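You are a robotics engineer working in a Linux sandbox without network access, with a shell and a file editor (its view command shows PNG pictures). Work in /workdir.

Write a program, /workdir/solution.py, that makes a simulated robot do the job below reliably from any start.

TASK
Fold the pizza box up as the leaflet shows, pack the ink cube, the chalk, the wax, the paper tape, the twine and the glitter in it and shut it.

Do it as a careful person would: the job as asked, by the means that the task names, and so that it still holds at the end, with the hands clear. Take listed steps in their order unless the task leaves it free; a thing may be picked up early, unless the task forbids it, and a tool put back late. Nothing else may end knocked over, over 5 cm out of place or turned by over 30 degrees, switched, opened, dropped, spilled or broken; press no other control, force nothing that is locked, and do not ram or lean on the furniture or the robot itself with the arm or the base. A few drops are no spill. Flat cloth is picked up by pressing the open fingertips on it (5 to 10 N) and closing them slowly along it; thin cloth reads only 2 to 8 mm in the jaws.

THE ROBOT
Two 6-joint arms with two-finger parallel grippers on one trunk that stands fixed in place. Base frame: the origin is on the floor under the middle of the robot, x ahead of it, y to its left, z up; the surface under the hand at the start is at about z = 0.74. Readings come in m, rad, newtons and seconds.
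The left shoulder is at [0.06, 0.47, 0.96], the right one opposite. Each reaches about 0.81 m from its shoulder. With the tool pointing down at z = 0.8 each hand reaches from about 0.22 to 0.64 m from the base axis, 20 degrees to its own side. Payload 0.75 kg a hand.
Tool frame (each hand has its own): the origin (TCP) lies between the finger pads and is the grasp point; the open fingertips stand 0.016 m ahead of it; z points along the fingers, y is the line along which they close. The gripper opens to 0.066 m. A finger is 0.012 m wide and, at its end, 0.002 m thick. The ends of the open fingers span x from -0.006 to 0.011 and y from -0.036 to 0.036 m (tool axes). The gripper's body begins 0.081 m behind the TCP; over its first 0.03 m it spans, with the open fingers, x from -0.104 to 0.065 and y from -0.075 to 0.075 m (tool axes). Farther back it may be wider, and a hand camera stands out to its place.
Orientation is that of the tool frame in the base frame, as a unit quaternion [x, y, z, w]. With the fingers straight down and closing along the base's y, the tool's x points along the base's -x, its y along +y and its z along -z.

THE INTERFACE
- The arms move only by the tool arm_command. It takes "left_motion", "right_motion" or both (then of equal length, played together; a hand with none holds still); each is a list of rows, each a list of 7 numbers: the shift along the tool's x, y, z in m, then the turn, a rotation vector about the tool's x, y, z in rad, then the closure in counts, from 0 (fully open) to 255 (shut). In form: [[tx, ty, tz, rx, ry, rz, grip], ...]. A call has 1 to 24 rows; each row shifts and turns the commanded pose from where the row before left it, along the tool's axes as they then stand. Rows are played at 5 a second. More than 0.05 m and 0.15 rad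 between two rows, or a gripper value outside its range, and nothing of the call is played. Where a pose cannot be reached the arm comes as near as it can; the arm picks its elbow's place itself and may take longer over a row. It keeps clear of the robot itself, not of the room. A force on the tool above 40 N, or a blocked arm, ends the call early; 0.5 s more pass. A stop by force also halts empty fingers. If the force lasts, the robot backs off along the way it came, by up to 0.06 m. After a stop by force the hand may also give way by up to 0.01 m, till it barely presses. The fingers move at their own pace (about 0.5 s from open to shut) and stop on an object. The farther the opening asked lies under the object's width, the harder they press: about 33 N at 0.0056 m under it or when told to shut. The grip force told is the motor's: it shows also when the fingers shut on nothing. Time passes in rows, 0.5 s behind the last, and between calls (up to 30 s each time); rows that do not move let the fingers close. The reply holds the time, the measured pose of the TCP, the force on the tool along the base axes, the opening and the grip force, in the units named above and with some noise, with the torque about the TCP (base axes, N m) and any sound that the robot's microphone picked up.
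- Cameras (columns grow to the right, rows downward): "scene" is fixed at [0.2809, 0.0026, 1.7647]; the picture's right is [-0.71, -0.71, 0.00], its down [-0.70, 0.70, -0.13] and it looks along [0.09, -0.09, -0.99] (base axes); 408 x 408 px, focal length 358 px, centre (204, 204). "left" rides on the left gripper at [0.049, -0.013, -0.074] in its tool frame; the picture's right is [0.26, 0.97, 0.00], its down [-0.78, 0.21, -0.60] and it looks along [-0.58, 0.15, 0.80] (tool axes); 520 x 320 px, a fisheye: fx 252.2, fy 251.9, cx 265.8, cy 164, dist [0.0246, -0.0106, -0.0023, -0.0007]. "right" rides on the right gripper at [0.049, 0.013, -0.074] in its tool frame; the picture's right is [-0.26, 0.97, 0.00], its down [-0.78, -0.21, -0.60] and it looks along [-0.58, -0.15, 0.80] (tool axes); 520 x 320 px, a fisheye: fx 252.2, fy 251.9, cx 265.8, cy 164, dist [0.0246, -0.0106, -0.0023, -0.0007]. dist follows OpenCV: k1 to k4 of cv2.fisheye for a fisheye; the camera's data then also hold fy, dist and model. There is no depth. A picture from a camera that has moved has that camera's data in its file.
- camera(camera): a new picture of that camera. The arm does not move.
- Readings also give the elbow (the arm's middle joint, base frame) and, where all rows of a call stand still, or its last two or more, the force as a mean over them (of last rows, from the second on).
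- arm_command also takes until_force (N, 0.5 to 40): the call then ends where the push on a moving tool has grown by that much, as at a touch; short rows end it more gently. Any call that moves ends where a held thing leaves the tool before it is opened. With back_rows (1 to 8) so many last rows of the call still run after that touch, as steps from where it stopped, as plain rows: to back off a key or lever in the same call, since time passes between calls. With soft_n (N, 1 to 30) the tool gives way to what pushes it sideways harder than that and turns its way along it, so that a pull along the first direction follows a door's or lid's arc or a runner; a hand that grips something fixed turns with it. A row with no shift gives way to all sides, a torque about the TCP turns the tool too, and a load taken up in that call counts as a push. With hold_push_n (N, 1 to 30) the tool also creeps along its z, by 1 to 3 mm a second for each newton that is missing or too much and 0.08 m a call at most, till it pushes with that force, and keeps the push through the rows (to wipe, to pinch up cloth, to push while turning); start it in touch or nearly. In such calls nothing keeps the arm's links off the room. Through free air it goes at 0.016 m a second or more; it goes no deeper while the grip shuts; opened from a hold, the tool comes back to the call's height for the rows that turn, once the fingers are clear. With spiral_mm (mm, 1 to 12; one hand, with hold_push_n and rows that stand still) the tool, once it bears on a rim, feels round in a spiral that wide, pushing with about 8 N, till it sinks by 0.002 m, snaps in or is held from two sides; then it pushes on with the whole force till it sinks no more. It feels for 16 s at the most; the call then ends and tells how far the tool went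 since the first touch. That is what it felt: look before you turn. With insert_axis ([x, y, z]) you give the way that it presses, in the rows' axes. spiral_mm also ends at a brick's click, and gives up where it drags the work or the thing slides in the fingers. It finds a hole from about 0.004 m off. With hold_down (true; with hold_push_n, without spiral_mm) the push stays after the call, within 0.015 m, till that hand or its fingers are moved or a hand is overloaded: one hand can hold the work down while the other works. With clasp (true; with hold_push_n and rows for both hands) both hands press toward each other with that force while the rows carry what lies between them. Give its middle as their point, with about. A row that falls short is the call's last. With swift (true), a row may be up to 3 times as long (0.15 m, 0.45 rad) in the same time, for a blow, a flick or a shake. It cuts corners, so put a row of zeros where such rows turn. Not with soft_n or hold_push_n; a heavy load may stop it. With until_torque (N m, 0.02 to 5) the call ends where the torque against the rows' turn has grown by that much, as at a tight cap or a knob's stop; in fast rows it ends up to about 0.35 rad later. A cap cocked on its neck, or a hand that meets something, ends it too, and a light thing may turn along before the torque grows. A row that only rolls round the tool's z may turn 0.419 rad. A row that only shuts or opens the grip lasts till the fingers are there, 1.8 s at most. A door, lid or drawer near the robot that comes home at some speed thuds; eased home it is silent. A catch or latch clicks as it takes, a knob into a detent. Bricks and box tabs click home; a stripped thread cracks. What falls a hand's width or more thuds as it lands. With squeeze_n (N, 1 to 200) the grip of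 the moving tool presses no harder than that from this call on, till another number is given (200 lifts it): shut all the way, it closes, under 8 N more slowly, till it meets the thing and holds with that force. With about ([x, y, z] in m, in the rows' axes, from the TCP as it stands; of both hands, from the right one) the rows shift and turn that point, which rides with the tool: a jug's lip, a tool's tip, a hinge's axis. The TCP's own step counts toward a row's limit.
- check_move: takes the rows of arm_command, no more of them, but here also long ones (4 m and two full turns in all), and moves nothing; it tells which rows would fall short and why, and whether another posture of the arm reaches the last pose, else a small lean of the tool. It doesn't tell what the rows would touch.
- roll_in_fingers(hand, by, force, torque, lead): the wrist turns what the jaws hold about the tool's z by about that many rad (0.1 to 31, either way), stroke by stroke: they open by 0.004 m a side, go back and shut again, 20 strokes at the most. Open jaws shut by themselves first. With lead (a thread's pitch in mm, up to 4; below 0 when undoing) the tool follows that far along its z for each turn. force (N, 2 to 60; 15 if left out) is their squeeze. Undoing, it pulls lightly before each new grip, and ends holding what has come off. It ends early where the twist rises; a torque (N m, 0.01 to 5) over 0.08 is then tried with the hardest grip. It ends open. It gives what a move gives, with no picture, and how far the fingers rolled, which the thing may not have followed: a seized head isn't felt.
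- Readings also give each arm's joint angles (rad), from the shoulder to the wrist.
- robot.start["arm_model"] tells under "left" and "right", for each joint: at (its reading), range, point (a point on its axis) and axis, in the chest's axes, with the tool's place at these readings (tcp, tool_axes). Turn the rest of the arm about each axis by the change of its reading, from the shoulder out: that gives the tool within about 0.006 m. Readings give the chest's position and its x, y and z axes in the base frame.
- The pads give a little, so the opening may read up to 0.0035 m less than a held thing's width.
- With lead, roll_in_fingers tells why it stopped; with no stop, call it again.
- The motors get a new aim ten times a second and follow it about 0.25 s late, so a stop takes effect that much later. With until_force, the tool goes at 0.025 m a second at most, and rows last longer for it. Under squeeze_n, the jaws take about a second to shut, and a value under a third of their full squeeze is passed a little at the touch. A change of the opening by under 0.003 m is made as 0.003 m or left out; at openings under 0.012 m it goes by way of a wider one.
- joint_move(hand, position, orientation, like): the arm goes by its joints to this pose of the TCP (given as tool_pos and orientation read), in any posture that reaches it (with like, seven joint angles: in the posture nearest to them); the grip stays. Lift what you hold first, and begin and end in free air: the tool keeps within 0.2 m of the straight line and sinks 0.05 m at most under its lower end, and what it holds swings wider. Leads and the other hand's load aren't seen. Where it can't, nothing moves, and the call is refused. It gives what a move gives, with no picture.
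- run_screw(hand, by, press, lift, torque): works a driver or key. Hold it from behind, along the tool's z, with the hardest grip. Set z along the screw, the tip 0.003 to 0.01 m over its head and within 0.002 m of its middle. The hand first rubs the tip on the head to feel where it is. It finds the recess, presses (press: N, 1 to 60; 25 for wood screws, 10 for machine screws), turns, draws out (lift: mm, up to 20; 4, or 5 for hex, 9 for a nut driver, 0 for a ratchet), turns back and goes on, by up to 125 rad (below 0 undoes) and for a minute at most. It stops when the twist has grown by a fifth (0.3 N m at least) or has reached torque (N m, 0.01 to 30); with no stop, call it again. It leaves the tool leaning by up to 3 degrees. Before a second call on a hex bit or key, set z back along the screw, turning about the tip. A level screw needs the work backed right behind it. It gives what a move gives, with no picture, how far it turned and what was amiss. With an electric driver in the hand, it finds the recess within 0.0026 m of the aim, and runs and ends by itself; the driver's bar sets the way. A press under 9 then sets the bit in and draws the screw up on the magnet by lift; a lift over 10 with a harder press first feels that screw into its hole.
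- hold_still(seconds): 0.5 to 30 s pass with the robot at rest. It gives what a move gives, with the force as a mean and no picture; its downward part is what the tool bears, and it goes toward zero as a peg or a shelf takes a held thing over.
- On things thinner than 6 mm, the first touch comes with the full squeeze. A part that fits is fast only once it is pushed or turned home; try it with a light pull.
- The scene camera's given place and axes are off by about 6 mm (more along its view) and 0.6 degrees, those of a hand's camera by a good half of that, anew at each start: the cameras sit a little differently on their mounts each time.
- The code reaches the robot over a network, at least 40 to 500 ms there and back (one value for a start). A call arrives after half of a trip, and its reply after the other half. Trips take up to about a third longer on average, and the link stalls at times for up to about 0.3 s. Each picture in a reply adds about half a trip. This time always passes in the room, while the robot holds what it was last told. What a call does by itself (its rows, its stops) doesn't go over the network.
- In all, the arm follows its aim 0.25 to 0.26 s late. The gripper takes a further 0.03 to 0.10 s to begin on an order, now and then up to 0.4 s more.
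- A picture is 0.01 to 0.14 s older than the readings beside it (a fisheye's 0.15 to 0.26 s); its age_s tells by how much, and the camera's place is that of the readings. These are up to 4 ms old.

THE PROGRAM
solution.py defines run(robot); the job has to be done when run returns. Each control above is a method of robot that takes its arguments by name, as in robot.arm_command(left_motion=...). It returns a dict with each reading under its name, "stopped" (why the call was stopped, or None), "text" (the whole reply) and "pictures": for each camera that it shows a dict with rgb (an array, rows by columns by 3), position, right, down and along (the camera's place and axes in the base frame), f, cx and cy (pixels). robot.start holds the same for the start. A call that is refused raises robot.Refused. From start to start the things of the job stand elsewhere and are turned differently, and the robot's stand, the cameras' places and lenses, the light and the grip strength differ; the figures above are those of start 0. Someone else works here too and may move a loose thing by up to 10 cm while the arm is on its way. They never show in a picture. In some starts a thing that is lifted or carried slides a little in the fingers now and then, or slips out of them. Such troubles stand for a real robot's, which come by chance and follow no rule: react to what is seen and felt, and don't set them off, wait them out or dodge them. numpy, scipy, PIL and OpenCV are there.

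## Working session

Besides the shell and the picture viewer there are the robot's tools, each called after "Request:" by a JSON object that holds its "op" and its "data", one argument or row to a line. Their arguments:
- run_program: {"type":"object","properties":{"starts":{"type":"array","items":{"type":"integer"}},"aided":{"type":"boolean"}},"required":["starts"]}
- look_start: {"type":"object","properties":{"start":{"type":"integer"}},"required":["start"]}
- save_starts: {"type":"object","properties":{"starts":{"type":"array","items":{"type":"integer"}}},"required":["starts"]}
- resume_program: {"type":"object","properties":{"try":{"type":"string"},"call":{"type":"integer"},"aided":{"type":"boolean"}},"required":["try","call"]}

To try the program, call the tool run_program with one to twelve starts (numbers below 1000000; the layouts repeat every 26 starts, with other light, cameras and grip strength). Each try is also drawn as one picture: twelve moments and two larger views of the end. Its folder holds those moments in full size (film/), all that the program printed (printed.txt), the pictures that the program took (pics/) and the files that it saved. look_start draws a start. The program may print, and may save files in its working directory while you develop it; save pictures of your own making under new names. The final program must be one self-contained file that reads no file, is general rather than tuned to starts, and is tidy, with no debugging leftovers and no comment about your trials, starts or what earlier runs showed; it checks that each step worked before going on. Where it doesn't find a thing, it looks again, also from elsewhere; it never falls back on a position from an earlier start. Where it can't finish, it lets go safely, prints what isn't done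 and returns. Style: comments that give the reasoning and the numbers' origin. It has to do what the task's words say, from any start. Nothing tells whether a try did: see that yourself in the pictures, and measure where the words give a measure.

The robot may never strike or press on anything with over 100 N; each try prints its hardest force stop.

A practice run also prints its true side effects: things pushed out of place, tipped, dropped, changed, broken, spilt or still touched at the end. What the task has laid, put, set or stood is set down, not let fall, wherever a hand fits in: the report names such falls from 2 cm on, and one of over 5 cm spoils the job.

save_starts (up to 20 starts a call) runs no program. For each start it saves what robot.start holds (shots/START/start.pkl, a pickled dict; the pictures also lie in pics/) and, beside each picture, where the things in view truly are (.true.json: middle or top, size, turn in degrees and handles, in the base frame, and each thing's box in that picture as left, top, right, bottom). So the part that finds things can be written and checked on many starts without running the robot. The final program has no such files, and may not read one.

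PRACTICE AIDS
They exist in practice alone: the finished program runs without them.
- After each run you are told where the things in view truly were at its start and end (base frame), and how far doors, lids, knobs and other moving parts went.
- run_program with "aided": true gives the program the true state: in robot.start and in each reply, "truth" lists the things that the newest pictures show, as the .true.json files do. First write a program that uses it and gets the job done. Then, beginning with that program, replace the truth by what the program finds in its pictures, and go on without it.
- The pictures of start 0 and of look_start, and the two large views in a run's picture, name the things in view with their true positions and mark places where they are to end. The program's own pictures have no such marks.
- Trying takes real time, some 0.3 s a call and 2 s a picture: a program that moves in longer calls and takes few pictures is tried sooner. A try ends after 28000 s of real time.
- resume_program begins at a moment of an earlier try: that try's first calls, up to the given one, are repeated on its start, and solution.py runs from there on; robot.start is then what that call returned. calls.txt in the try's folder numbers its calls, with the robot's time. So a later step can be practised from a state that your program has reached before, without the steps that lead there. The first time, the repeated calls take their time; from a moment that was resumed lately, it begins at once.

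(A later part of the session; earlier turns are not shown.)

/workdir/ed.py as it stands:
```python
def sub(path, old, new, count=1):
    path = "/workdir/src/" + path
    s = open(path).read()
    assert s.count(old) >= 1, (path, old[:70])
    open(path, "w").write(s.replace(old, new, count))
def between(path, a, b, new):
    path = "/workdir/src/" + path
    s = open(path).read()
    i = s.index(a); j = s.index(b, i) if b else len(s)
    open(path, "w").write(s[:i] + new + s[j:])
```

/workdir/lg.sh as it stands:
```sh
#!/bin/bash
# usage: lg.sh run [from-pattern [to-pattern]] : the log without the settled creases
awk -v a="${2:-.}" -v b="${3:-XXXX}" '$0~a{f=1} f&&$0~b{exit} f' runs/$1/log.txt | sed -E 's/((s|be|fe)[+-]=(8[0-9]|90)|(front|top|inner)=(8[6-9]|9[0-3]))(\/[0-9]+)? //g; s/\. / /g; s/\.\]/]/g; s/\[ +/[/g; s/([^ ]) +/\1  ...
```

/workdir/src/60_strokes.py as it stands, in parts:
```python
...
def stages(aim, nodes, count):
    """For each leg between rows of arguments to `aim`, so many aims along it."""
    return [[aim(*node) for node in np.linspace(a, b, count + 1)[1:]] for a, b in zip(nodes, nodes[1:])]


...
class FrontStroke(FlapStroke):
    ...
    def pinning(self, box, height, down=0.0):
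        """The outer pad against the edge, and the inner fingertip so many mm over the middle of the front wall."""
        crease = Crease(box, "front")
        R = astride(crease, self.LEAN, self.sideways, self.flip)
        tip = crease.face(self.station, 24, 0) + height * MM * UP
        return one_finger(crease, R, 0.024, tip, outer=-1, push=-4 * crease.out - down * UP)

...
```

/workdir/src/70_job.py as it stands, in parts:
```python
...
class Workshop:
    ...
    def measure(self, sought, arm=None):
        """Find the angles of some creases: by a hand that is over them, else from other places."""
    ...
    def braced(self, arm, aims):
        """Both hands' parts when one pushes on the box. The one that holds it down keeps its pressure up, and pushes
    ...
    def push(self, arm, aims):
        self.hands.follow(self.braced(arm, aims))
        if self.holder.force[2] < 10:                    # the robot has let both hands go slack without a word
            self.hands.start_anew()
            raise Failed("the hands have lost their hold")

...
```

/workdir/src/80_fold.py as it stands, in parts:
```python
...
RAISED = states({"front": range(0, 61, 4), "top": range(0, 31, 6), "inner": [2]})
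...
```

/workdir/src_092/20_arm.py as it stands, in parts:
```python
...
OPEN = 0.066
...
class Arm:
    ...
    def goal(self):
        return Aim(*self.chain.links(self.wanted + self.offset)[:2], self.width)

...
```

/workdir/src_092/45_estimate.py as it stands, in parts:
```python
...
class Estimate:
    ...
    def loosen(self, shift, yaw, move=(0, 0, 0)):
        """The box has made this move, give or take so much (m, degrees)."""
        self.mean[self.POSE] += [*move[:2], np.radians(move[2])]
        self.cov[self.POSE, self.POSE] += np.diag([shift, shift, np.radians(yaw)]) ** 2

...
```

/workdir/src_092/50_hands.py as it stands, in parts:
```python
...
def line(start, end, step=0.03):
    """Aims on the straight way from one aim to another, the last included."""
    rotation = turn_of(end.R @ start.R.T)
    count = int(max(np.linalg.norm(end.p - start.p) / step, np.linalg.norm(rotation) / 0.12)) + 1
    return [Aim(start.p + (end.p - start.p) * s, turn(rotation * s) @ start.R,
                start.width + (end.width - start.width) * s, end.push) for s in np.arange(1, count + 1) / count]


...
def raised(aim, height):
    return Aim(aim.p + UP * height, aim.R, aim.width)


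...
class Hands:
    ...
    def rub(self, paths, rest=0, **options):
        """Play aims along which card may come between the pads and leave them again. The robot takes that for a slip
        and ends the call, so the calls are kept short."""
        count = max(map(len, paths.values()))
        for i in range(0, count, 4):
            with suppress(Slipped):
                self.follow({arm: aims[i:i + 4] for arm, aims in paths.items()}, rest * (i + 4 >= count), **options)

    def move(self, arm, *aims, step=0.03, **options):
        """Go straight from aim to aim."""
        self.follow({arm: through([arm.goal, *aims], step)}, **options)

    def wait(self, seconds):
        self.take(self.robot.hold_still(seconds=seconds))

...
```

```bash
cd /workdir; python3 - <<'E'
from ed import *
between("80_fold.py", '''        box = self.box
        against = partial(stroke.against, box)''', '''        hands.move(arm, raised(arm.goal._replace(width=OPEN), 0.05), rest=1)
        self.estimate.loosen(0.006, 3)
        self.measure(RAISED''', '''        box = self.box
        against = partial(stroke.against, box)

        def push_over(path):
            ramp = [against(*path[0, :3], path[0, 3] * share) for share in (0, 0.3, 0.6)]
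            self.push(arm, line(arm.goal, against(*path[0, :3], off=0.006), 0.006) + ramp + sum(stages(against, path, 7), []))

        push_over(stroke.BREAK)
        pins = [stroke.pinning(box, *node) for node in np.linspace((40, 0), (6, 10), 10)]
        hands.rub(self.braced(arm, line(arm.goal, pins[0], 0.004) + pins[1:]))
        hands.rub(self.braced(arm, pins[-1:]), rest=10)
        hands.rub(self.braced(arm, pins[:4:-2] + line(pins[5], against(2, 28, 12, off=0.006), 0.004)))
        push_over(stroke.RAISE)
        hands.wait(2)
        rest = 42, 32, 20
        self.push(arm, [against(*node) for node in np.linspace(stroke.RAISE[-1], (*rest, 0), 10)] + [against(*rest, off=0.006)])
''')
E
sed -n '/def raise_front/,/def straighten/p' src/80_fold.py; ./mk.sh; cp -r src src_099
```

```text
    def raise_front(self):
        stroke = self.get_ready(FrontStroke.options(self.arms, "front", 88, (0, -15, 15))).stroke
        hands, arm, angles = self.hands, stroke.arm, self.box.angles
        if angles["front"] + angles["top"] < 20:
            lifted, lost = self.lift_edge(stroke)
            if lifted < 17 and not lost:                 # the edge gets away when the wall top's crease gives
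                raise Failed("its edge does not come up")
            self.estimate.expect({"front": 1, "top": 15}, 4)
            self.look(arm)
        box = self.box
        against = partial(stroke.against, box)

        def push_over(path):
            ramp = [against(*path[0, :3], path[0, 3] * share) for share in (0, 0.3, 0.6)]
            self.push(arm, line(arm.goal, against(*path[0, :3], off=0.006), 0.006) + ramp + sum(stages(against, path, 7), []))

        push_over(stroke.BREAK)
        pins = [stroke.pinning(box, *node) for node in np.linspace((40, 0), (6, 10), 10)]
        hands.rub(self.braced(arm, line(arm.goal, pins[0], 0.004) + pins[1:]))
        hands.rub(self.braced(arm, pins[-1:]), rest=10)
        hands.rub(self.braced(arm, pins[:4:-2] + line(pins[5], against(2, 28, 12, off=0.006), 0.004)))
        push_over(stroke.RAISE)
        hands.wait(2)
        rest = 42, 32, 20
        self.push(arm, [against(*node) for node in np.linspace(stroke.RAISE[-1], (*rest, 0), 10)] + [against(*rest, off=0.006)])
        hands.move(arm, raised(arm.goal._replace(width=OPEN), 0.05), rest=1)
        self.estimate.loosen(0.006, 3)
        self.measure(RAISED, arm)

    def straighten(self, arm):
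```

Request:
{"op": "run_program", "data": {
  "starts": [45,46,47,48,49,50,51,41,30,32],
  "aided": true
}}

```text
start 45: the program ran to its end; ended at 1708 s after 711 calls; force stops 1, the hardest at 40 N; side effects: none; picture: runs/099_start45/film.png
truly, at the start (base frame, m): pizza box middle [0.345, -0.093, 0.741], turned -73.0 degrees; ink cube middle [0.62, 0.111, 0.757], turned 71.0 degrees; pizza box inside top [0.347, -0.092, 0.743], turned -73.0 degrees; chalk middle [0.548, 0.129, 0.757], turned 76.0 degrees; wax middle [0.475, 0.147, 0.757], turned 81.0 degrees; paper tape middle [0.477, -0.346, 0.757], turned -115.0 degrees; twine middle [0.547, -0.371, 0.757], turned -110.0 degrees; glitter middle [0.618, -0.397, 0.757], turned -105.0 degrees; pizza box left back ear middle [0.4, 0.034, 0.741], turned to 0.0 degrees (shut 90.0, open 0.0); pizza box left side middle [0.315, 0.009, 0.741], turned to 0.0 degrees (shut 90.0, open 0.0); pizza box left lid wing middle [0.485, 0.049, 0.741], turned to 0.0 degrees (shut 90.0, open 0.0); pizza box left front ear middle [0.229, -0.017, 0.741], turned to 0.0 degrees (shut 90.0, open 0.0); pizza box back wall middle [0.43, -0.068, 0.741], turned to -0.0 degrees (shut 90.0, open 0.0); pizza box right side middle [0.376, -0.195, 0.741], turned to 0.0 degrees (shut 90.0, open 0.0); first narrow board middle [0.548, 0.129, 0.744], turned 76.0 degrees; pizza box right front ear middle [0.289, -0.22, 0.741], turned to 0.0 degrees (shut 90.0, open 0.0)
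truly, at the end (base frame, m): pizza box middle [0.333, 0.009, 0.741], turned -99.0 degrees; ink cube middle [0.377, 0.052, 0.752], turned 95.0 degrees; pizza box inside top [0.334, 0.009, 0.743], turned -99.0 degrees; chalk middle [0.32, 0.063, 0.752], turned 81.0 degrees; wax middle [0.311, 0.013, 0.752], turned 81.0 degrees; paper tape middle [0.361, -0.045, 0.752], turned -79.0 degrees; twine middle [0.302, -0.033, 0.752], turned -90.0 degrees; glitter middle [0.369, 0.004, 0.752], turned -85.0 degrees; second narrow board middle [0.547, -0.371, 0.744], turned -110.0 degrees
truly, parts that move: pizza box left back ear turns from 90 (shut) to 0 (open) degrees: 0 at the start, -30.2 to 149.8 on the way, 89.3 at the end; pizza box left side turns from 90 (shut) to 0 (open) degrees: 0 at the start, 0 to 147.2 on the way, 89.8 at the end; pizza box left lid wing turns from 90 (shut) to 0 (open) degrees: 0 at the start, 0 to 169.8 on the way, 91 at the end; pizza box left front ear turns from 90 (shut) to 0 (open) degrees: 0 at the start, -30.3 to 151.4 on the way, 89.5 at the end; pizza box back wall turns from 90 (shut) to 0 (open) degrees: -0 at the start, -0.4 to 90.6 on the way, 86.9 at the end; pizza box right side turns from 90 (shut) to 0 (open) degrees: 0 at the start, 0 to 146.7 on the way, 89.7 at the end; pizza box right front ear turns from 90 (shut) to 0 (open) degrees: 0 at the start, -28.2 to 150.6 on the way, 89.5 at the end; pizza box right back ear turns from 90 (shut) to 0 (open) degrees: 0 at the start, -28.2 to 150.9 on the way, 89.3 at the end
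fold the right front ear in: no free way for the right hand
fold the left wing up: stopped in row 2 (left hand): the force on the tool passed its limit at 40 N (the readings are from after the stop)
fold the right wing up: its edge slipped off the finger
The box is folded, packed and shut.

start 46: the program ran to its end; ended at 1258 s after 565 calls; force stops 0; side effects: none; picture: runs/099_start46/film.png
truly, at the start (base frame, m): pizza box middle [0.306, 0.015, 0.741], turned -93.0 degrees; ink cube middle [0.481, 0.205, 0.757], turned 25.0 degrees; pizza box inside top [0.308, 0.015, 0.743], turned -93.0 degrees; chalk middle [0.443, 0.27, 0.757], turned 30.0 degrees; wax middle [0.405, 0.334, 0.757], turned 35.0 degrees; paper tape middle [0.529, -0.205, 0.757], turned 158.0 degrees; twine middle [0.507, -0.277, 0.757], turned 163.0 degrees; glitter middle [0.485, -0.349, 0.757], turned 168.0 degrees; pizza box left side middle [0.311, 0.121, 0.741], turned to 0.0 degrees (shut 90.0, open 0.0); pizza box left back ear middle [0.399, 0.117, 0.741], turned to 0.0 degrees (shut 90.0, open 0.0); pizza box right side middle [0.301, -0.091, 0.741], turned to 0.0 degrees (shut 90.0, open 0.0); pizza box right back ear middle [0.389, -0.095, 0.741], turned to 0.0 degrees (shut 90.0, open 0.0); pizza box left front ear middle [0.221, 0.125, 0.741], turned to 0.0 degrees (shut 90.0, open 0.0); pizza box back wall middle [0.395, 0.011, 0.741], turned to -0.0 degrees (shut 90.0, open 0.0); pizza box right front ear middle [0.212, -0.087, 0.741], turned to 0.0 degrees (shut 90.0, open 0.0); pizza box left lid wing middle [0.485, 0.104, 0.741], turned to 0.0 degrees (shut 90.0, open 0.0)
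truly, at the end (base frame, m): pizza box middle [0.342, 0.007, 0.741], turned -87.0 degrees; pizza box inside top [0.344, 0.007, 0.743], turned -87.0 degrees; first narrow board middle [0.442, 0.27, 0.744], turned 30.0 degrees; second narrow board middle [0.507, -0.277, 0.744], turned 163.0 degrees; yellow gift box middle [0.57, 0.768, 0.774], turned -81.0 degrees
truly, parts that move: pizza box left side turns from 90 (shut) to 0 (open) degrees: 0 at the start, 0 to 147.1 on the way, 89.7 at the end; pizza box left back ear turns from 90 (shut) to 0 (open) degrees: 0 at the start, -30 to 151 on the way, 89.2 at the end; pizza box right side turns from 90 (shut) to 0 (open) degrees: 0 at the start, 0 to 146.4 on the way, 92 at the end; pizza box right back ear turns from 90 (shut) to 0 (open) degrees: 0 at the start, -27.9 to 151.7 on the way, 89.4 at the end; pizza box left front ear turns from 90 (shut) to 0 (open) degrees: 0 at the start, -30 to 151.5 on the way, 89.5 at the end; pizza box back wall turns from 90 (shut) to 0 (open) degrees: -0 at the start, -0.4 to 90.6 on the way, 87 at the end; pizza box right front ear turns from 90 (shut) to 0 (open) degrees: 0 at the start, -27.9 to 151 on the way, 89.5 at the end; pizza box left lid wing turns from 90 (shut) to 0 (open) degrees: 0 at the start, 0 to 164.8 on the way, 93.9 at the end
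The box is folded, packed and shut.

start 47: the program ran to its end; ended at 1365 s after 622 calls; force stops 1, the hardest at 40 N; side effects: none; picture: runs/099_start47/film.png
truly, at the start (base frame, m): pizza box middle [0.372, -0.04, 0.741], turned -109.0 degrees; ink cube middle [0.46, 0.345, 0.757], turned 161.0 degrees; pizza box inside top [0.374, -0.041, 0.743], turned -109.0 degrees; chalk middle [0.442, 0.272, 0.757], turned 166.0 degrees; wax middle [0.424, 0.2, 0.757], turned 171.0 degrees; paper tape middle [0.355, -0.229, 0.757], turned -124.0 degrees; twine middle [0.421, -0.265, 0.757], turned -119.0 degrees; glitter middle [0.486, -0.302, 0.757], turned -114.0 degrees; pizza box right side middle [0.337, -0.14, 0.741], turned to 0.0 degrees (shut 90.0, open 0.0); pizza box left front ear middle [0.322, 0.09, 0.741], turned to 0.0 degrees (shut 90.0, open 0.0); pizza box right front ear middle [0.252, -0.11, 0.741], turned to 0.0 degrees (shut 90.0, open 0.0); pizza box right back ear middle [0.42, -0.169, 0.741], turned to 0.0 degrees (shut 90.0, open 0.0); pizza box front wall middle [0.288, -0.01, 0.741], turned to -0.0 degrees (shut 90.0, open 0.0); pizza box left side middle [0.407, 0.06, 0.741], turned to 0.0 degrees (shut 90.0, open 0.0); pizza box wall top middle [0.267, -0.003, 0.741], turned to -0.0 degrees (shut 90.0, open 0.0); pizza box back wall middle [0.456, -0.069, 0.741], turned to -0.0 degrees (shut 90.0, open 0.0)
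truly, at the end (base frame, m): pizza box middle [0.313, 0.0, 0.741], turned -92.0 degrees; ink cube middle [0.292, 0.05, 0.752], turned 178.0 degrees; pizza box inside top [0.315, 0.0, 0.743], turned -92.0 degrees; wax middle [0.291, 0.0, 0.752], turned 178.0 degrees; paper tape middle [0.287, -0.048, 0.752], turned -126.0 degrees; twine middle [0.348, -0.05, 0.752], turned -121.0 degrees; glitter middle [0.349, -0.001, 0.752], turned -117.0 degrees; second narrow board middle [0.421, -0.266, 0.744], turned -119.0 degrees; first narrow board middle [0.44, 0.273, 0.744], turned 167.0 degrees
truly, parts that move: pizza box right side turns from 90 (shut) to 0 (open) degrees: 0 at the start, 0 to 151.4 on the way, 89.7 at the end; pizza box left front ear turns from 90 (shut) to 0 (open) degrees: 0 at the start, -26.4 to 150 on the way, 89.5 at the end; pizza box right front ear turns from 90 (shut) to 0 (open) degrees: 0 at the start, -47.3 to 150.6 on the way, 89.5 at the end; pizza box right back ear turns from 90 (shut) to 0 (open) degrees: 0 at the start, -47.3 to 150.1 on the way, 89.3 at the end; pizza box front wall turns from 90 (shut) to 0 (open) degrees: -0 at the start, -0 to 91.8 on the way, 89.2 at the end; pizza box left side turns from 90 (shut) to 0 (open) degrees: 0 at the start, 0 to 145.5 on the way, 90.5 at the end; pizza box wall top turns from 90 (shut) to 0 (open) degrees: -0 at the start, -0 to 98 on the way, 91.7 at the end; pizza box back wall turns from 90 (shut) to 0 (open) degrees: -0 at the start, -0.7 to 90.6 on the way, 87 at the end
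fold the right side up: stopped in row 4 (left hand): the force on the tool passed its limit at 40 N (the readings are from after the stop)
The box is folded, packed and shut.

start 48: the program ran to its end; ended at 1189 s after 545 calls; force stops 0; side effects: none; picture: runs/099_start48/film.png
truly, at the start (base frame, m): pizza box middle [0.342, 0.054, 0.741], turned -104.0 degrees; ink cube middle [0.278, 0.313, 0.757], turned -98.0 degrees; pizza box inside top [0.343, 0.053, 0.743], turned -104.0 degrees; chalk middle [0.353, 0.309, 0.757], turned -93.0 degrees; wax middle [0.428, 0.305, 0.757], turned -88.0 degrees; paper tape middle [0.491, -0.282, 0.757], turned 57.0 degrees; twine middle [0.425, -0.247, 0.757], turned 62.0 degrees; glitter middle [0.359, -0.211, 0.757], turned 67.0 degrees; pizza box right back ear middle [0.402, -0.07, 0.741], turned to 0.0 degrees (shut 90.0, open 0.0); second narrow board middle [0.425, -0.247, 0.744], turned 62.0 degrees; pizza box right lid wing middle [0.488, -0.081, 0.741], turned to 0.0 degrees (shut 90.0, open 0.0); pizza box right side middle [0.316, -0.049, 0.741], turned to 0.0 degrees (shut 90.0, open 0.0); pizza box back wall middle [0.428, 0.033, 0.741], turned to -0.0 degrees (shut 90.0, open 0.0); pizza box left side middle [0.367, 0.157, 0.741], turned to 0.0 degrees (shut 90.0, open 0.0); pizza box left front ear middle [0.279, 0.178, 0.741], turned to 0.0 degrees (shut 90.0, open 0.0); pizza box lid middle [0.509, 0.013, 0.741], turned to 0.0 degrees (shut 90.0, open 0.0)
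truly, at the end (base frame, m): pizza box middle [0.325, -0.005, 0.741], turned -93.0 degrees; ink cube middle [0.307, 0.047, 0.752], turned -92.0 degrees; pizza box inside top [0.327, -0.005, 0.743], turned -93.0 degrees; wax middle [0.304, -0.003, 0.752], turned -93.0 degrees; paper tape middle [0.302, -0.051, 0.752], turned 53.0 degrees; twine middle [0.358, -0.058, 0.752], turned 72.0 degrees; glitter middle [0.357, -0.007, 0.752], turned 63.0 degrees; first narrow board middle [0.348, 0.309, 0.744], turned -93.0 degrees; second narrow board middle [0.425, -0.247, 0.744], turned 62.0 degrees
truly, parts that move: pizza box right back ear turns from 90 (shut) to 0 (open) degrees: 0 at the start, -25 to 151.5 on the way, 89.3 at the end; pizza box right lid wing turns from 90 (shut) to 0 (open) degrees: 0 at the start, 0 to 168.4 on the way, 96.1 at the end; pizza box right side turns from 90 (shut) to 0 (open) degrees: 0 at the start, 0 to 145 on the way, 89.7 at the end; pizza box back wall turns from 90 (shut) to 0 (open) degrees: -0 at the start, -0.3 to 90.6 on the way, 86.9 at the end; pizza box left side turns from 90 (shut) to 0 (open) degrees: 0 at the start, 0 to 148.9 on the way, 88.8 at the end; pizza box left front ear turns from 90 (shut) to 0 (open) degrees: 0 at the start, -37.7 to 151.2 on the way, 89.5 at the end; pizza box lid turns from 90 (shut) to 0 (open) degrees: 0 at the start, -0.3 to 96 on the way, 96 at the end; pizza box right front ear turns from 90 (shut) to 0 (open) degrees: 0 at the start, -25 to 150.6 on the way, 89.5 at the end
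The box is folded, packed and shut.

start 49: the program ran to its end; ended at 1463 s after 654 calls; force stops 0; side effects: none; picture: runs/099_start49/film.png
truly, at the start (base frame, m): pizza box middle [0.365, -0.168, 0.741], turned -73.0 degrees; ink cube middle [0.388, 0.154, 0.757], turned -88.0 degrees; pizza box inside top [0.367, -0.167, 0.743], turned -73.0 degrees; chalk middle [0.463, 0.163, 0.757], turned -83.0 degrees; wax middle [0.537, 0.172, 0.757], turned -78.0 degrees; paper tape middle [0.55, -0.351, 0.757], turned 100.0 degrees; twine middle [0.478, -0.371, 0.757], turned 105.0 degrees; glitter middle [0.406, -0.39, 0.757], turned 110.0 degrees; pizza box right side middle [0.397, -0.269, 0.741], turned to 0.0 degrees (shut 90.0, open 0.0); pizza box right front ear middle [0.311, -0.296, 0.741], turned to 0.0 degrees (shut 90.0, open 0.0); pizza box right back ear middle [0.481, -0.242, 0.741], turned to 0.0 degrees (shut 90.0, open 0.0); pizza box front wall middle [0.28, -0.194, 0.741], turned to -0.0 degrees (shut 90.0, open 0.0); second narrow board middle [0.478, -0.371, 0.744], turned 105.0 degrees; pizza box left side middle [0.333, -0.066, 0.741], turned to 0.0 degrees (shut 90.0, open 0.0); pizza box left back ear middle [0.417, -0.04, 0.741], turned to 0.0 degrees (shut 90.0, open 0.0); pizza box wall top middle [0.259, -0.201, 0.741], turned to -0.0 degrees (shut 90.0, open 0.0)
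truly, at the end (base frame, m): pizza box middle [0.317, -0.007, 0.741], turned -96.0 degrees; ink cube middle [0.303, 0.05, 0.752], turned -6.0 degrees; pizza box inside top [0.318, -0.007, 0.743], turned -96.0 degrees; chalk middle [0.353, 0.041, 0.752], turned -7.0 degrees; wax middle [0.296, -0.003, 0.752], turned -111.0 degrees; paper tape middle [0.344, -0.057, 0.752], turned 81.0 degrees; twine middle [0.291, -0.051, 0.752], turned 84.0 degrees; glitter middle [0.35, -0.009, 0.752], turned 105.0 degrees; second narrow board middle [0.478, -0.371, 0.744], turned 105.0 degrees; first narrow board middle [0.463, 0.163, 0.744], turned -83.0 degrees
truly, parts that move: pizza box right side turns from 90 (shut) to 0 (open) degrees: 0 at the start, 0 to 150 on the way, 89.4 at the end; pizza box right front ear turns from 90 (shut) to 0 (open) degrees: 0 at the start, -41.1 to 151.3 on the way, 89.5 at the end; pizza box right back ear turns from 90 (shut) to 0 (open) degrees: 0 at the start, -41 to 150.5 on the way, 90 at the end; pizza box front wall turns from 90 (shut) to 0 (open) degrees: -0 at the start, -0 to 91.6 on the way, 89.2 at the end; pizza box left side turns from 90 (shut) to 0 (open) degrees: 0 at the start, 0 to 147.4 on the way, 91.9 at the end; pizza box left back ear turns from 90 (shut) to 0 (open) degrees: 0 at the start, -30.9 to 151.5 on the way, 89.4 at the end; pizza box wall top turns from 90 (shut) to 0 (open) degrees: -0 at the start, -0 to 97.9 on the way, 91.7 at the end; pizza box inner wall turns from 90 (shut) to 0 (open) degrees: 0 at the start, 0 to 113.1 on the way, 87.2 at the end
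pack the ink cube: a finger has landed on it
pack the wax: the box is not to be made out
The box is folded, packed and shut.

start 50: the program ran to its end; ended at 1321 s after 604 calls; force stops 0; side effects: none; picture: runs/099_start50/film.png
truly, at the start (base frame, m): pizza box middle [0.344, -0.001, 0.741], turned -80.0 degrees; ink cube middle [0.311, 0.259, 0.757], turned -112.0 degrees; pizza box inside top [0.345, -0.001, 0.743], turned -80.0 degrees; chalk middle [0.383, 0.237, 0.757], turned -107.0 degrees; wax middle [0.455, 0.216, 0.757], turned -102.0 degrees; paper tape middle [0.379, -0.249, 0.757], turned -112.0 degrees; twine middle [0.451, -0.271, 0.757], turned -107.0 degrees; glitter middle [0.522, -0.292, 0.757], turned -102.0 degrees; pizza box right side middle [0.362, -0.105, 0.741], turned to 0.0 degrees (shut 90.0, open 0.0); second narrow board middle [0.451, -0.271, 0.744], turned -107.0 degrees; pizza box right front ear middle [0.274, -0.121, 0.741], turned to 0.0 degrees (shut 90.0, open 0.0); pizza box right back ear middle [0.449, -0.09, 0.741], turned to 0.0 degrees (shut 90.0, open 0.0); pizza box left side middle [0.325, 0.104, 0.741], turned to 0.0 degrees (shut 90.0, open 0.0); first narrow board middle [0.383, 0.237, 0.744], turned -107.0 degrees; pizza box left back ear middle [0.411, 0.119, 0.741], turned to 0.0 degrees (shut 90.0, open 0.0); pizza box left front ear middle [0.236, 0.087, 0.741], turned to 0.0 degrees (shut 90.0, open 0.0)
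truly, at the end (base frame, m): pizza box middle [0.33, -0.003, 0.741], turned -95.0 degrees; ink cube middle [0.313, 0.05, 0.752], turned -95.0 degrees; pizza box inside top [0.331, -0.004, 0.743], turned -95.0 degrees; wax middle [0.306, 0.002, 0.752], turned -95.0 degrees; paper tape middle [0.306, -0.05, 0.752], turned -116.0 degrees; twine middle [0.359, -0.057, 0.752], turned -96.0 degrees; glitter middle [0.361, -0.008, 0.752], turned -106.0 degrees; first narrow board middle [0.383, 0.238, 0.744], turned -107.0 degrees; second narrow board middle [0.45, -0.271, 0.744], turned -107.0 degrees; yellow gift box middle [0.57, 0.768, 0.774], turned -81.0 degrees
truly, parts that move: pizza box right side turns from 90 (shut) to 0 (open) degrees: 0 at the start, 0 to 146.5 on the way, 89.1 at the end; pizza box right front ear turns from 90 (shut) to 0 (open) degrees: 0 at the start, -27.9 to 150.8 on the way, 89.5 at the end; pizza box right back ear turns from 90 (shut) to 0 (open) degrees: 0 at the start, -27.9 to 152.2 on the way, 86.1 at the end; pizza box left side turns from 90 (shut) to 0 (open) degrees: 0 at the start, 0 to 150.9 on the way, 90.4 at the end; pizza box left back ear turns from 90 (shut) to 0 (open) degrees: 0 at the start, -45.4 to 151.5 on the way, 89.3 at the end; pizza box left front ear turns from 90 (shut) to 0 (open) degrees: 0 at the start, -45.5 to 151.7 on the way, 89.5 at the end; pizza box right lid wing turns from 90 (shut) to 0 (open) degrees: 0 at the start, 0 to 166.6 on the way, 89.4 at the end; pizza box front wall turns from 90 (shut) to 0 (open) degrees: -0 at the start, -0.1 to 91.1 on the way, 89.2 at the end
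raise the front wall: not as it should be yet
The box is folded, packed and shut.

start 51: the program ran to its end; ended at 1320 s after 597 calls; force stops 0; side effects: none; picture: runs/099_start51/film.png
truly, at the start (base frame, m): pizza box middle [0.349, -0.035, 0.741], turned -75.0 degrees; ink cube middle [0.396, 0.194, 0.757], turned 9.0 degrees; pizza box inside top [0.351, -0.035, 0.743], turned -75.0 degrees; chalk middle [0.378, 0.266, 0.757], turned 14.0 degrees; wax middle [0.36, 0.339, 0.757], turned 19.0 degrees; paper tape middle [0.456, -0.362, 0.757], turned -35.0 degrees; twine middle [0.493, -0.297, 0.757], turned -30.0 degrees; glitter middle [0.531, -0.232, 0.757], turned -25.0 degrees; pizza box left side middle [0.322, 0.068, 0.741], turned to 0.0 degrees (shut 90.0, open 0.0); second narrow board middle [0.493, -0.297, 0.744], turned -30.0 degrees; pizza box left back ear middle [0.408, 0.09, 0.741], turned to 0.0 degrees (shut 90.0, open 0.0); pizza box left front ear middle [0.236, 0.045, 0.741], turned to 0.0 degrees (shut 90.0, open 0.0); pizza box right side middle [0.376, -0.138, 0.741], turned to 0.0 degrees (shut 90.0, open 0.0); pizza box right back ear middle [0.461, -0.115, 0.741], turned to 0.0 degrees (shut 90.0, open 0.0); first narrow board middle [0.378, 0.266, 0.744], turned 14.0 degrees; pizza box left lid wing middle [0.494, 0.103, 0.741], turned to 0.0 degrees (shut 90.0, open 0.0)
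truly, at the end (base frame, m): pizza box middle [0.322, -0.01, 0.741], turned -86.0 degrees; pizza box inside top [0.323, -0.01, 0.743], turned -86.0 degrees; first narrow board middle [0.378, 0.266, 0.744], turned 14.0 degrees; second narrow board middle [0.493, -0.297, 0.744], turned -30.0 degrees; yellow gift box middle [0.57, 0.768, 0.774], turned -81.0 degrees
truly, parts that move: pizza box left side turns from 90 (shut) to 0 (open) degrees: 0 at the start, 0 to 146.7 on the way, 88.3 at the end; pizza box left back ear turns from 90 (shut) to 0 (open) degrees: 0 at the start, -28.3 to 151.4 on the way, 85.9 at the end; pizza box left front ear turns from 90 (shut) to 0 (open) degrees: 0 at the start, -28.4 to 149.5 on the way, 89.7 at the end; pizza box right side turns from 90 (shut) to 0 (open) degrees: 0 at the start, 0 to 146.3 on the way, 89.7 at the end; pizza box right back ear turns from 90 (shut) to 0 (open) degrees: 0 at the start, -27.9 to 150.4 on the way, 89.3 at the end; pizza box left lid wing turns from 90 (shut) to 0 (open) degrees: 0 at the start, 0 to 169.5 on the way, 90.3 at the end; pizza box right front ear turns from 90 (shut) to 0 (open) degrees: 0 at the start, -27.9 to 150.8 on the way, 89.5 at the end; pizza box right lid wing turns from 90 (shut) to 0 (open) degrees: 0 at the start, 0 to 164.4 on the way, 91.3 at the end
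The box is folded, packed and shut.

start 41: the program ran to its end; ended at 844 s after 383 calls; force stops 1, the hardest at 40 N; side effects: none; picture: runs/099_start41/film.png
truly, at the start (base frame, m): pizza box middle [0.378, -0.116, 0.741], turned -109.0 degrees; ink cube middle [0.296, 0.113, 0.757], turned -100.0 degrees; pizza box inside top [0.38, -0.117, 0.743], turned -109.0 degrees; chalk middle [0.371, 0.106, 0.757], turned -95.0 degrees; wax middle [0.446, 0.099, 0.757], turned -90.0 degrees; paper tape middle [0.352, -0.314, 0.757], turned -128.0 degrees; twine middle [0.415, -0.355, 0.757], turned -123.0 degrees; glitter middle [0.478, -0.396, 0.757], turned -118.0 degrees; first narrow board middle [0.371, 0.106, 0.744], turned -95.0 degrees; pizza box left front ear middle [0.328, 0.014, 0.741], turned to 0.0 degrees (shut 90.0, open 0.0); pizza box left side middle [0.413, -0.016, 0.741], turned to 0.0 degrees (shut 90.0, open 0.0); pizza box front wall middle [0.294, -0.087, 0.741], turned to -0.0 degrees (shut 90.0, open 0.0); pizza box wall top middle [0.273, -0.079, 0.741], turned to -0.0 degrees (shut 90.0, open 0.0); second narrow board middle [0.415, -0.355, 0.744], turned -123.0 degrees; pizza box inner wall middle [0.252, -0.072, 0.741], turned to 0.0 degrees (shut 90.0, open 0.0); pizza box right side middle [0.343, -0.216, 0.741], turned to 0.0 degrees (shut 90.0, open 0.0)
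truly, at the end (base frame, m): pizza box middle [0.297, -0.059, 0.742], turned -100.0 degrees; ink cube middle [0.296, 0.113, 0.757], turned -100.0 degrees; pizza box inside top [0.298, -0.06, 0.743], turned -100.0 degrees; chalk middle [0.371, 0.106, 0.757], turned -95.0 degrees; wax middle [0.446, 0.099, 0.757], turned -90.0 degrees; paper tape middle [0.352, -0.314, 0.757], turned -128.0 degrees; glitter middle [0.478, -0.396, 0.757], turned -118.0 degrees; pizza box right lid wing middle [0.452, -0.185, 0.742], turned to 0.5 degrees (shut 90.0, open 0.0); pizza box lid middle [0.466, -0.09, 0.741], turned to 0.0 degrees (shut 90.0, open 0.0); pizza box right back ear middle [0.352, -0.135, 0.761], turned to 83.9 degrees (shut 90.0, open 0.0); pizza box back wall middle [0.384, -0.075, 0.742], turned to -0.0 degrees (shut 90.0, open 0.0); pizza box lid flap middle [0.544, -0.104, 0.742], turned to 0.5 degrees (shut 90.0, open 0.0); pizza box left back ear middle [0.375, -0.008, 0.761], turned to 84.7 degrees (shut 90.0, open 0.0); pizza box left lid wing middle [0.485, 0.001, 0.752], turned to 44.1 degrees (shut 90.0, open 0.0); pizza box right side middle [0.281, -0.145, 0.761], turned to 88.6 degrees (shut 90.0, open 0.0); pizza box left side middle [0.312, 0.026, 0.761], turned to 88.7 degrees (shut 90.0, open 0.0)
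truly, parts that move: pizza box left front ear turns from 90 (shut) to 0 (open) degrees: 0 at the start, -26.7 to 151.1 on the way, 89.5 at the end; pizza box left side turns from 90 (shut) to 0 (open) degrees: 0 at the start, 0 to 145.7 on the way, 88.7 at the end; pizza box front wall turns from 90 (shut) to 0 (open) degrees: -0 at the start, -0 to 91.9 on the way, 89.2 at the end; pizza box wall top turns from 90 (shut) to 0 (open) degrees: -0 at the start, -0 to 85.8 on the way, 85.8 at the end; pizza box inner wall turns from 90 (shut) to 0 (open) degrees: 0 at the start, 0 to 120.5 on the way, 93.1 at the end; pizza box right side turns from 90 (shut) to 0 (open) degrees: 0 at the start, 0 to 145.4 on the way, 88.6 at the end; pizza box right back ear turns from 90 (shut) to 0 (open) degrees: 0 at the start, -26.1 to 150.3 on the way, 83.9 at the end; pizza box right front ear turns from 90 (shut) to 0 (open) degrees: 0 at the start, -26.1 to 151.7 on the way, 89.5 at the end
fold the left wing up: stopped in row 3 (left hand): the force on the tool passed its limit at 40 N (the readings are from after the stop)
fold the left wing up: no free way for the right hand
fold the left wing up: no free way for the right hand
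fold the left wing up: no free way for the right hand
fold the left wing up: no free way for the right hand
fold the left wing up: no free way for the right hand
Not done: fold the left wing up; fold the right wing up; fold the lid's flap up; raise the back wall; make room for the lid; pack the ink cube; pack the chalk; pack the wax; pack the paper tape; pack the twine; pack the glitter; see that all is in the box; shut the lid

start 30: the program ran to its end; ended at 1261 s after 580 calls; force stops 0; side effects: none; picture: runs/099_start30/film.png
truly, at the start (base frame, m): pizza box middle [0.375, 0.039, 0.741], turned -100.0 degrees; ink cube middle [0.542, 0.255, 0.757], turned 54.0 degrees; pizza box inside top [0.377, 0.038, 0.743], turned -100.0 degrees; chalk middle [0.477, 0.293, 0.757], turned 59.0 degrees; wax middle [0.413, 0.331, 0.757], turned 64.0 degrees; paper tape middle [0.396, -0.166, 0.757], turned -111.0 degrees; twine middle [0.468, -0.187, 0.757], turned -106.0 degrees; glitter middle [0.54, -0.207, 0.757], turned -101.0 degrees; pizza box right side middle [0.357, -0.066, 0.741], turned to 0.0 degrees (shut 90.0, open 0.0); pizza box right front ear middle [0.269, -0.05, 0.741], turned to 0.0 degrees (shut 90.0, open 0.0); pizza box left side middle [0.393, 0.143, 0.741], turned to 0.0 degrees (shut 90.0, open 0.0); pizza box left front ear middle [0.305, 0.158, 0.741], turned to 0.0 degrees (shut 90.0, open 0.0); pizza box right back ear middle [0.444, -0.08, 0.741], turned to 0.0 degrees (shut 90.0, open 0.0); second narrow board middle [0.468, -0.187, 0.744], turned -106.0 degrees; pizza box left back ear middle [0.48, 0.128, 0.741], turned to 0.0 degrees (shut 90.0, open 0.0); first narrow board middle [0.477, 0.293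, 0.744], turned 59.0 degrees
truly, at the end (base frame, m): pizza box middle [0.322, 0.004, 0.741], turned -88.0 degrees; pizza box inside top [0.324, 0.004, 0.743], turned -88.0 degrees; first narrow board middle [0.476, 0.294, 0.744], turned 59.0 degrees; second narrow board middle [0.47, -0.185, 0.744], turned -106.0 degrees
truly, parts that move: pizza box right side turns from 90 (shut) to 0 (open) degrees: 0 at the start, 0 to 146 on the way, 91.6 at the end; pizza box right front ear turns from 90 (shut) to 0 (open) degrees: 0 at the start, -27.9 to 151.5 on the way, 89.5 at the end; pizza box left side turns from 90 (shut) to 0 (open) degrees: 0 at the start, 0 to 148.1 on the way, 89.7 at the end; pizza box left front ear turns from 90 (shut) to 0 (open) degrees: 0 at the start, -34.1 to 151.8 on the way, 89.5 at the end; pizza box right back ear turns from 90 (shut) to 0 (open) degrees: 0 at the start, -27.9 to 151 on the way, 87.3 at the end; pizza box left back ear turns from 90 (shut) to 0 (open) degrees: 0 at the start, -34 to 151.3 on the way, 89.3 at the end; pizza box front wall turns from 90 (shut) to 0 (open) degrees: -0 at the start, -0 to 90.9 on the way, 89.2 at the end; pizza box wall top turns from 90 (shut) to 0 (open) degrees: -0 at the start, -0 to 98.2 on the way, 92.2 at the end
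The box is folded, packed and shut.

start 32: the program ran to its end; ended at 1197 s after 554 calls; force stops 0; side effects: none; picture: runs/099_start32/film.png
truly, at the start (base frame, m): pizza box middle [0.305, -0.106, 0.741], turned -68.0 degrees; ink cube middle [0.332, 0.176, 0.757], turned -70.0 degrees; pizza box inside top [0.307, -0.105, 0.743], turned -68.0 degrees; chalk middle [0.399, 0.207, 0.757], turned -65.0 degrees; wax middle [0.467, 0.239, 0.757], turned -60.0 degrees; paper tape middle [0.475, -0.417, 0.757], turned -29.0 degrees; twine middle [0.506, -0.349, 0.757], turned -24.0 degrees; glitter middle [0.536, -0.28, 0.757], turned -19.0 degrees; pizza box right side middle [0.345, -0.204, 0.741], turned to 0.0 degrees (shut 90.0, open 0.0); pizza box right back ear middle [0.427, -0.17, 0.741], turned to 0.0 degrees (shut 90.0, open 0.0); second narrow board middle [0.506, -0.349, 0.744], turned -24.0 degrees; pizza box right front ear middle [0.262, -0.238, 0.741], turned to 0.0 degrees (shut 90.0, open 0.0); pizza box right lid wing middle [0.503, -0.129, 0.741], turned to 0.0 degrees (shut 90.0, open 0.0); pizza box back wall middle [0.387, -0.072, 0.741], turned to -0.0 degrees (shut 90.0, open 0.0); pizza box left back ear middle [0.346, 0.025, 0.741], turned to 0.0 degrees (shut 90.0, open 0.0); pizza box left lid wing middle [0.43, 0.05, 0.741], turned to 0.0 degrees (shut 90.0, open 0.0)
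truly, at the end (base frame, m): pizza box middle [0.307, 0.007, 0.741], turned -89.0 degrees; ink cube middle [0.285, 0.056, 0.752], turned -89.0 degrees; pizza box inside top [0.309, 0.007, 0.743], turned -89.0 degrees; wax middle [0.285, 0.007, 0.752], turned -89.0 degrees; paper tape middle [0.282, -0.043, 0.752], turned -29.0 degrees; twine middle [0.343, -0.044, 0.752], turned -23.0 degrees; glitter middle [0.342, 0.008, 0.752], turned -19.0 degrees; second narrow board middle [0.506, -0.349, 0.744], turned -24.0 degrees; first narrow board middle [0.398, 0.207, 0.744], turned -65.0 degrees
truly, parts that move: pizza box right side turns from 90 (shut) to 0 (open) degrees: 0 at the start, 0 to 154.9 on the way, 89.8 at the end; pizza box right back ear turns from 90 (shut) to 0 (open) degrees: 0 at the start, -59.7 to 151.5 on the way, 89.3 at the end; pizza box right front ear turns from 90 (shut) to 0 (open) degrees: 0 at the start, -59.8 to 150.7 on the way, 89.5 at the end; pizza box right lid wing turns from 90 (shut) to 0 (open) degrees: 0 at the start, 0 to 167.9 on the way, 91 at the end; pizza box back wall turns from 90 (shut) to 0 (open) degrees: -0 at the start, -0.4 to 90.6 on the way, 86.9 at the end; pizza box left back ear turns from 90 (shut) to 0 (open) degrees: 0 at the start, -27.9 to 151.2 on the way, 89.9 at the end; pizza box left lid wing turns from 90 (shut) to 0 (open) degrees: 0 at the start, 0 to 172 on the way, 97.6 at the end; pizza box lid turns from 90 (shut) to 0 (open) degrees: 0 at the start, -0.3 to 96.1 on the way, 96 at the end
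The box is folded, packed and shut.
```

```bash
cd /workdir; ./lg.sh 099_start41 "left wing" | cut -c1-230 | tail -62
```

```text
== [326] t=730 cpu=76 fold the left wing up
[326] slide [369 -103 -10] by [-90 45 8] bow 0
 [330] travel r [0 -89 77] lag [0 -2 1] F [-2 -2 2] o 66 | [0.3 5.8 0.9]
[332] look r True 0.79 err [-0.7 5.6 0.8] 0.3s
 [333] slide r [-1 -88 28] lag [-1 -1 3] F [2 2 3] o 30 | [-0.7 5.6 0.8]
 [334] slide r [-1 -88 27] lag [-1 -1 1] F [-2 -2 3] o 2 | [-0.7 6.6 0.8]
 [335] slide r [-82 -57 28] lag [2 0 3] F [5 7 -7] o 2 | [84.3 -40.4 -7.2]
 [336] slide r [1 -87 29] lag [2 0 3] F [5 8 -6] o 30 | [-4.7 4.8 0.9]
 [337] slide r [0 -87 80] lag [1 -0 5] F [0 1 -7] o 66 | [-4.7 4.8 0.9]
[338] look r True 0.66 err [-1.6 3.8 0.6] 0.2s
[338] plan wing+ left 0.87 st=164 sw=-30 flip=1 up= end=167 [282 -59 -2] [array([164., -33., 4])] 3.7s
 [342] travel r [159 -74 52] lag [-0 -1 3] F [2 1 5] o 0 | [-1.6 3.8 0.6]
[343] look r True 0.87 err [-1.5 4.4 0.6] 0.2s
 [344] hold r [162 -32 5] lag [-1 1 0] F [-5 -3 7] o 0 | [-1.5 4.4 0.6]
 [345] hold r [162 -33 4] lag [-0 -1 -0] F [2 5 19] o 0 | [-1.5 4.4 0.6]
 [346] travel l [164 85 45] lag [-4 0 -1] F [-7 11 4] o 66 | [-1.5 4.4 0.6]
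[348] look l True 0.89 err [-1.5 4.3 0.6] 0.2s
 [349] catch_edge l [166 83 7] lag [-3 2 1] F [-9 14 14] o 66 r [162 -33 4] lag [-0 -1 -1] F [10 5 22] o 0 | [-0.5 5.3 0.6]
 [350] catch_edge l [165 78 8] lag [-3 -3 0] F [7 8 -6] o 66 r [162 -33 4] lag [-0 -2 -0] F [12 -3 26] o 0 | [-0.5 5.3 0.6]
 [351] lift_edge l [165 78 8] lag [-4 -0 -1] F [9 7 -8] o 66 r [162 -33 4] lag [-0 -2 -0] F [12 -4 28] o 0 | [-0.5 5.3 0.6]
 [352] lift_edge l [165 78 8] lag [-4 -0 -0] F [5 12 -8] o 66 r [162 -33 4] lag [-0 -2 -0] F [10 -4 28] o 0 | [-0.5 5.3 0.6]
 [353] lift_edge l [165 78 8] lag [-3 -0 -0] F [9 8 -10] o 66 r [162 -34 4] lag [-0 -2 -0] F [10 -5 28] o 0 | [-0.5 5.3 0.6]
 [354] lift_edge l [165 78 9] lag [-3 -0 1] F [10 3 -10] o 66 r [162 -34 4] lag [-0 -2 -0] F [8 -5 27] o 0 | w+=2 [-0.5 5.3 0.6]
 [355] lift_edge l [165 77 9] lag [-3 -1 0] F [5 13 -10] o 66 r [162 -34 4] lag [-1 -2 -1] F [7 -7 30] o 0 | w+=3 [-0.5 5.3 0.6]
 [356] lift_edge l [165 77 10] lag [-3 0 1] F [-0 20 -8] o 66 r [161 -34 4] lag [-1 -2 -1] F [4 -8 29] o 0 | w+=5 [-0.5 5.3 0.6]
 [357] lift_edge l [165 77 11] lag [-3 -0 1] F [6 10 -12] o 66 r [161 -34 4] lag [-1 -3 -1] F [4 -8 28] o 0 | w+=6 [-0.5 5.3 0.6]
 [358] lift_edge l [165 77 11] lag [-3 -0 0] F [3 16 -12] o 66 r [161 -35 4] lag [-1 -3 -1] F [4 -8 29] o 0 | w+=7 [-0.5 5.3 0.6]
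 [359] lift_edge l [165 77 12] lag [-3 -0 1] F [5 11 -12] o 66 r [161 -35 4] lag [-1 -3 -1] F [7 -9 28] o 0 | w+=8 [-0.5 5.3 0.6]
 [360] lift_edge l [166 76 14] lag [-2 -0 2] F [-1 20 -11] o 66 r [162 -35 4] lag [-1 -3 -1] F [5 -8 27] o 0 | w+=11 [-0.5 5.3 0.6]
 [361] lift_edge l [167 76 15] lag [-1 -1 2] F [5 12 -12] o 66 r [162 -35 4] lag [-0 -4 -1] F [5 -10 30] o 0 | w+=14 [-0.5 5.3 1.6]
 [362] lift_edge l [167 75 16] lag [-1 -0 2] F [3 15 -12] o 66 r [162 -36 4] lag [-0 -4 -1] F [2 -10 28] o 0 | w+=14 [-0.5 5.3 1.6]
 [363] lift_edge l [167 75 16] lag [-1 -0 2] F [2 18 -13] o 66 r [162 -36 4] lag [-0 -4 -1] F [3 -9 28] o 0 | w+=16 [-1.5 5.3 1.6]
 [364] lift_edge l [168 74 18] lag [-1 -1 3] F [1 18 -11] o 66 r [162 -36 4] lag [-0 -4 -1] F [2 -9 29] o 0 | w+=20 [-1.5 5.3 1.6]
 [365] lift_edge l [168 74 19] lag [-1 -1 2] F [6 9 -11] o 66 r [162 -36 4] lag [-0 -4 -1] F [2 -11 29] o 0 | w+=21 [-1.5 5.3 1.6]
 [366] lift_edge l [168 73 20] lag [-1 -1 3] F [4 12 -12] o 66 r [162 -36 4] lag [-0 -4 -1] F [3 -9 27] o 0 | w+=23 [-1.5 5.3 1.6]
 [367] lift_edge l [167 84 9] lag [-2 -1 -3] F [8 -14 -8] o 66 r [162 -36 4] lag [-0 -4 -0] F [-2 -1 27] o 0 | w+=6 [-1.5 5.3 1.6]
 [368] lift_edge l [167 86 44] lag [-2 2 -2] F [8 -13 -8] o 66 | w+=6 [-1.5 5.3 1.6]
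[368] lifted 24 w+=6 be-=84
[369] look l True 0.91 err [-2.4 5.1 0.6] w+=6/6 0.1s
 [371] bend_flap l [170 68 6] lag [1 14 -11] F [-8 21 8] o 25 r [166 -37 4] lag [2 -8 -1] F [3 -5 26] o 0 | w+=78 [-6.4 2.1 3.6]
 !! call 373 arm_command stopped: stopped in row 3 (left hand): the force on the tool passed its limit at 40 N (the readings are from after the stop); the commanded pose is now the mea
PRINT fold the left wing up: stopped in row 3 (left hand): the force on the tool passed its limit at 40 N (the readings are from after the stop)
[373] WITHDRAW 
 [374] withdraw l [184 62 6] lag [0 1 1] F [8 -14 -1] o 37 | w+=65 [-15.4 0.1 6.6]
 [375] withdraw l [170 64 59] lag [-4 2 -4] F [10 -16 -6] o 37 | w+=44 [-15.4 0.1 6.6]
 [376] withdraw l [168 62 96] lag [-6 -0 -4] F [1 -0 -7] o 37 | w+=44 [-15.4 0.1 6.6]
 [377] withdraw r [172 -42 5] lag [-0 0 0] F [0 -1 0] o 0 | w+=44 [-15.4 0.1 6.6]
 [378] withdraw r [168 -52 57] lag [-3 3 -3] F [9 6 -8] o 0 | w+=44 [-15.4 0.1 6.6]
 [379] withdraw r [168 -54 97] lag [-3 2 -3] F [-1 -0 -7] o 0 | w+=44 [-15.4 0.1 6.6]
PRINT fold the left wing up: no free way for the right hand
[383] WITHDRAW 
PRINT fold the left wing up: no free way for the right hand
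[383] WITHDRAW 
PRINT fold the left wing up: no free way for the right hand
[383] WITHDRAW 
PRINT fold the left wing up: no free way for the right hand
[383] WITHDRAW 
PRINT fold the left wing up: no free way for the right hand
[383] WITHDRAW 
PRINT Not done: fold the left wing up; fold the right wing up; fold the lid's flap up; raise the back wall; make room for the lid; pack the ink cube; pack the chalk; pack the wax; pack the p
END 383 843.7 81.774486898
```

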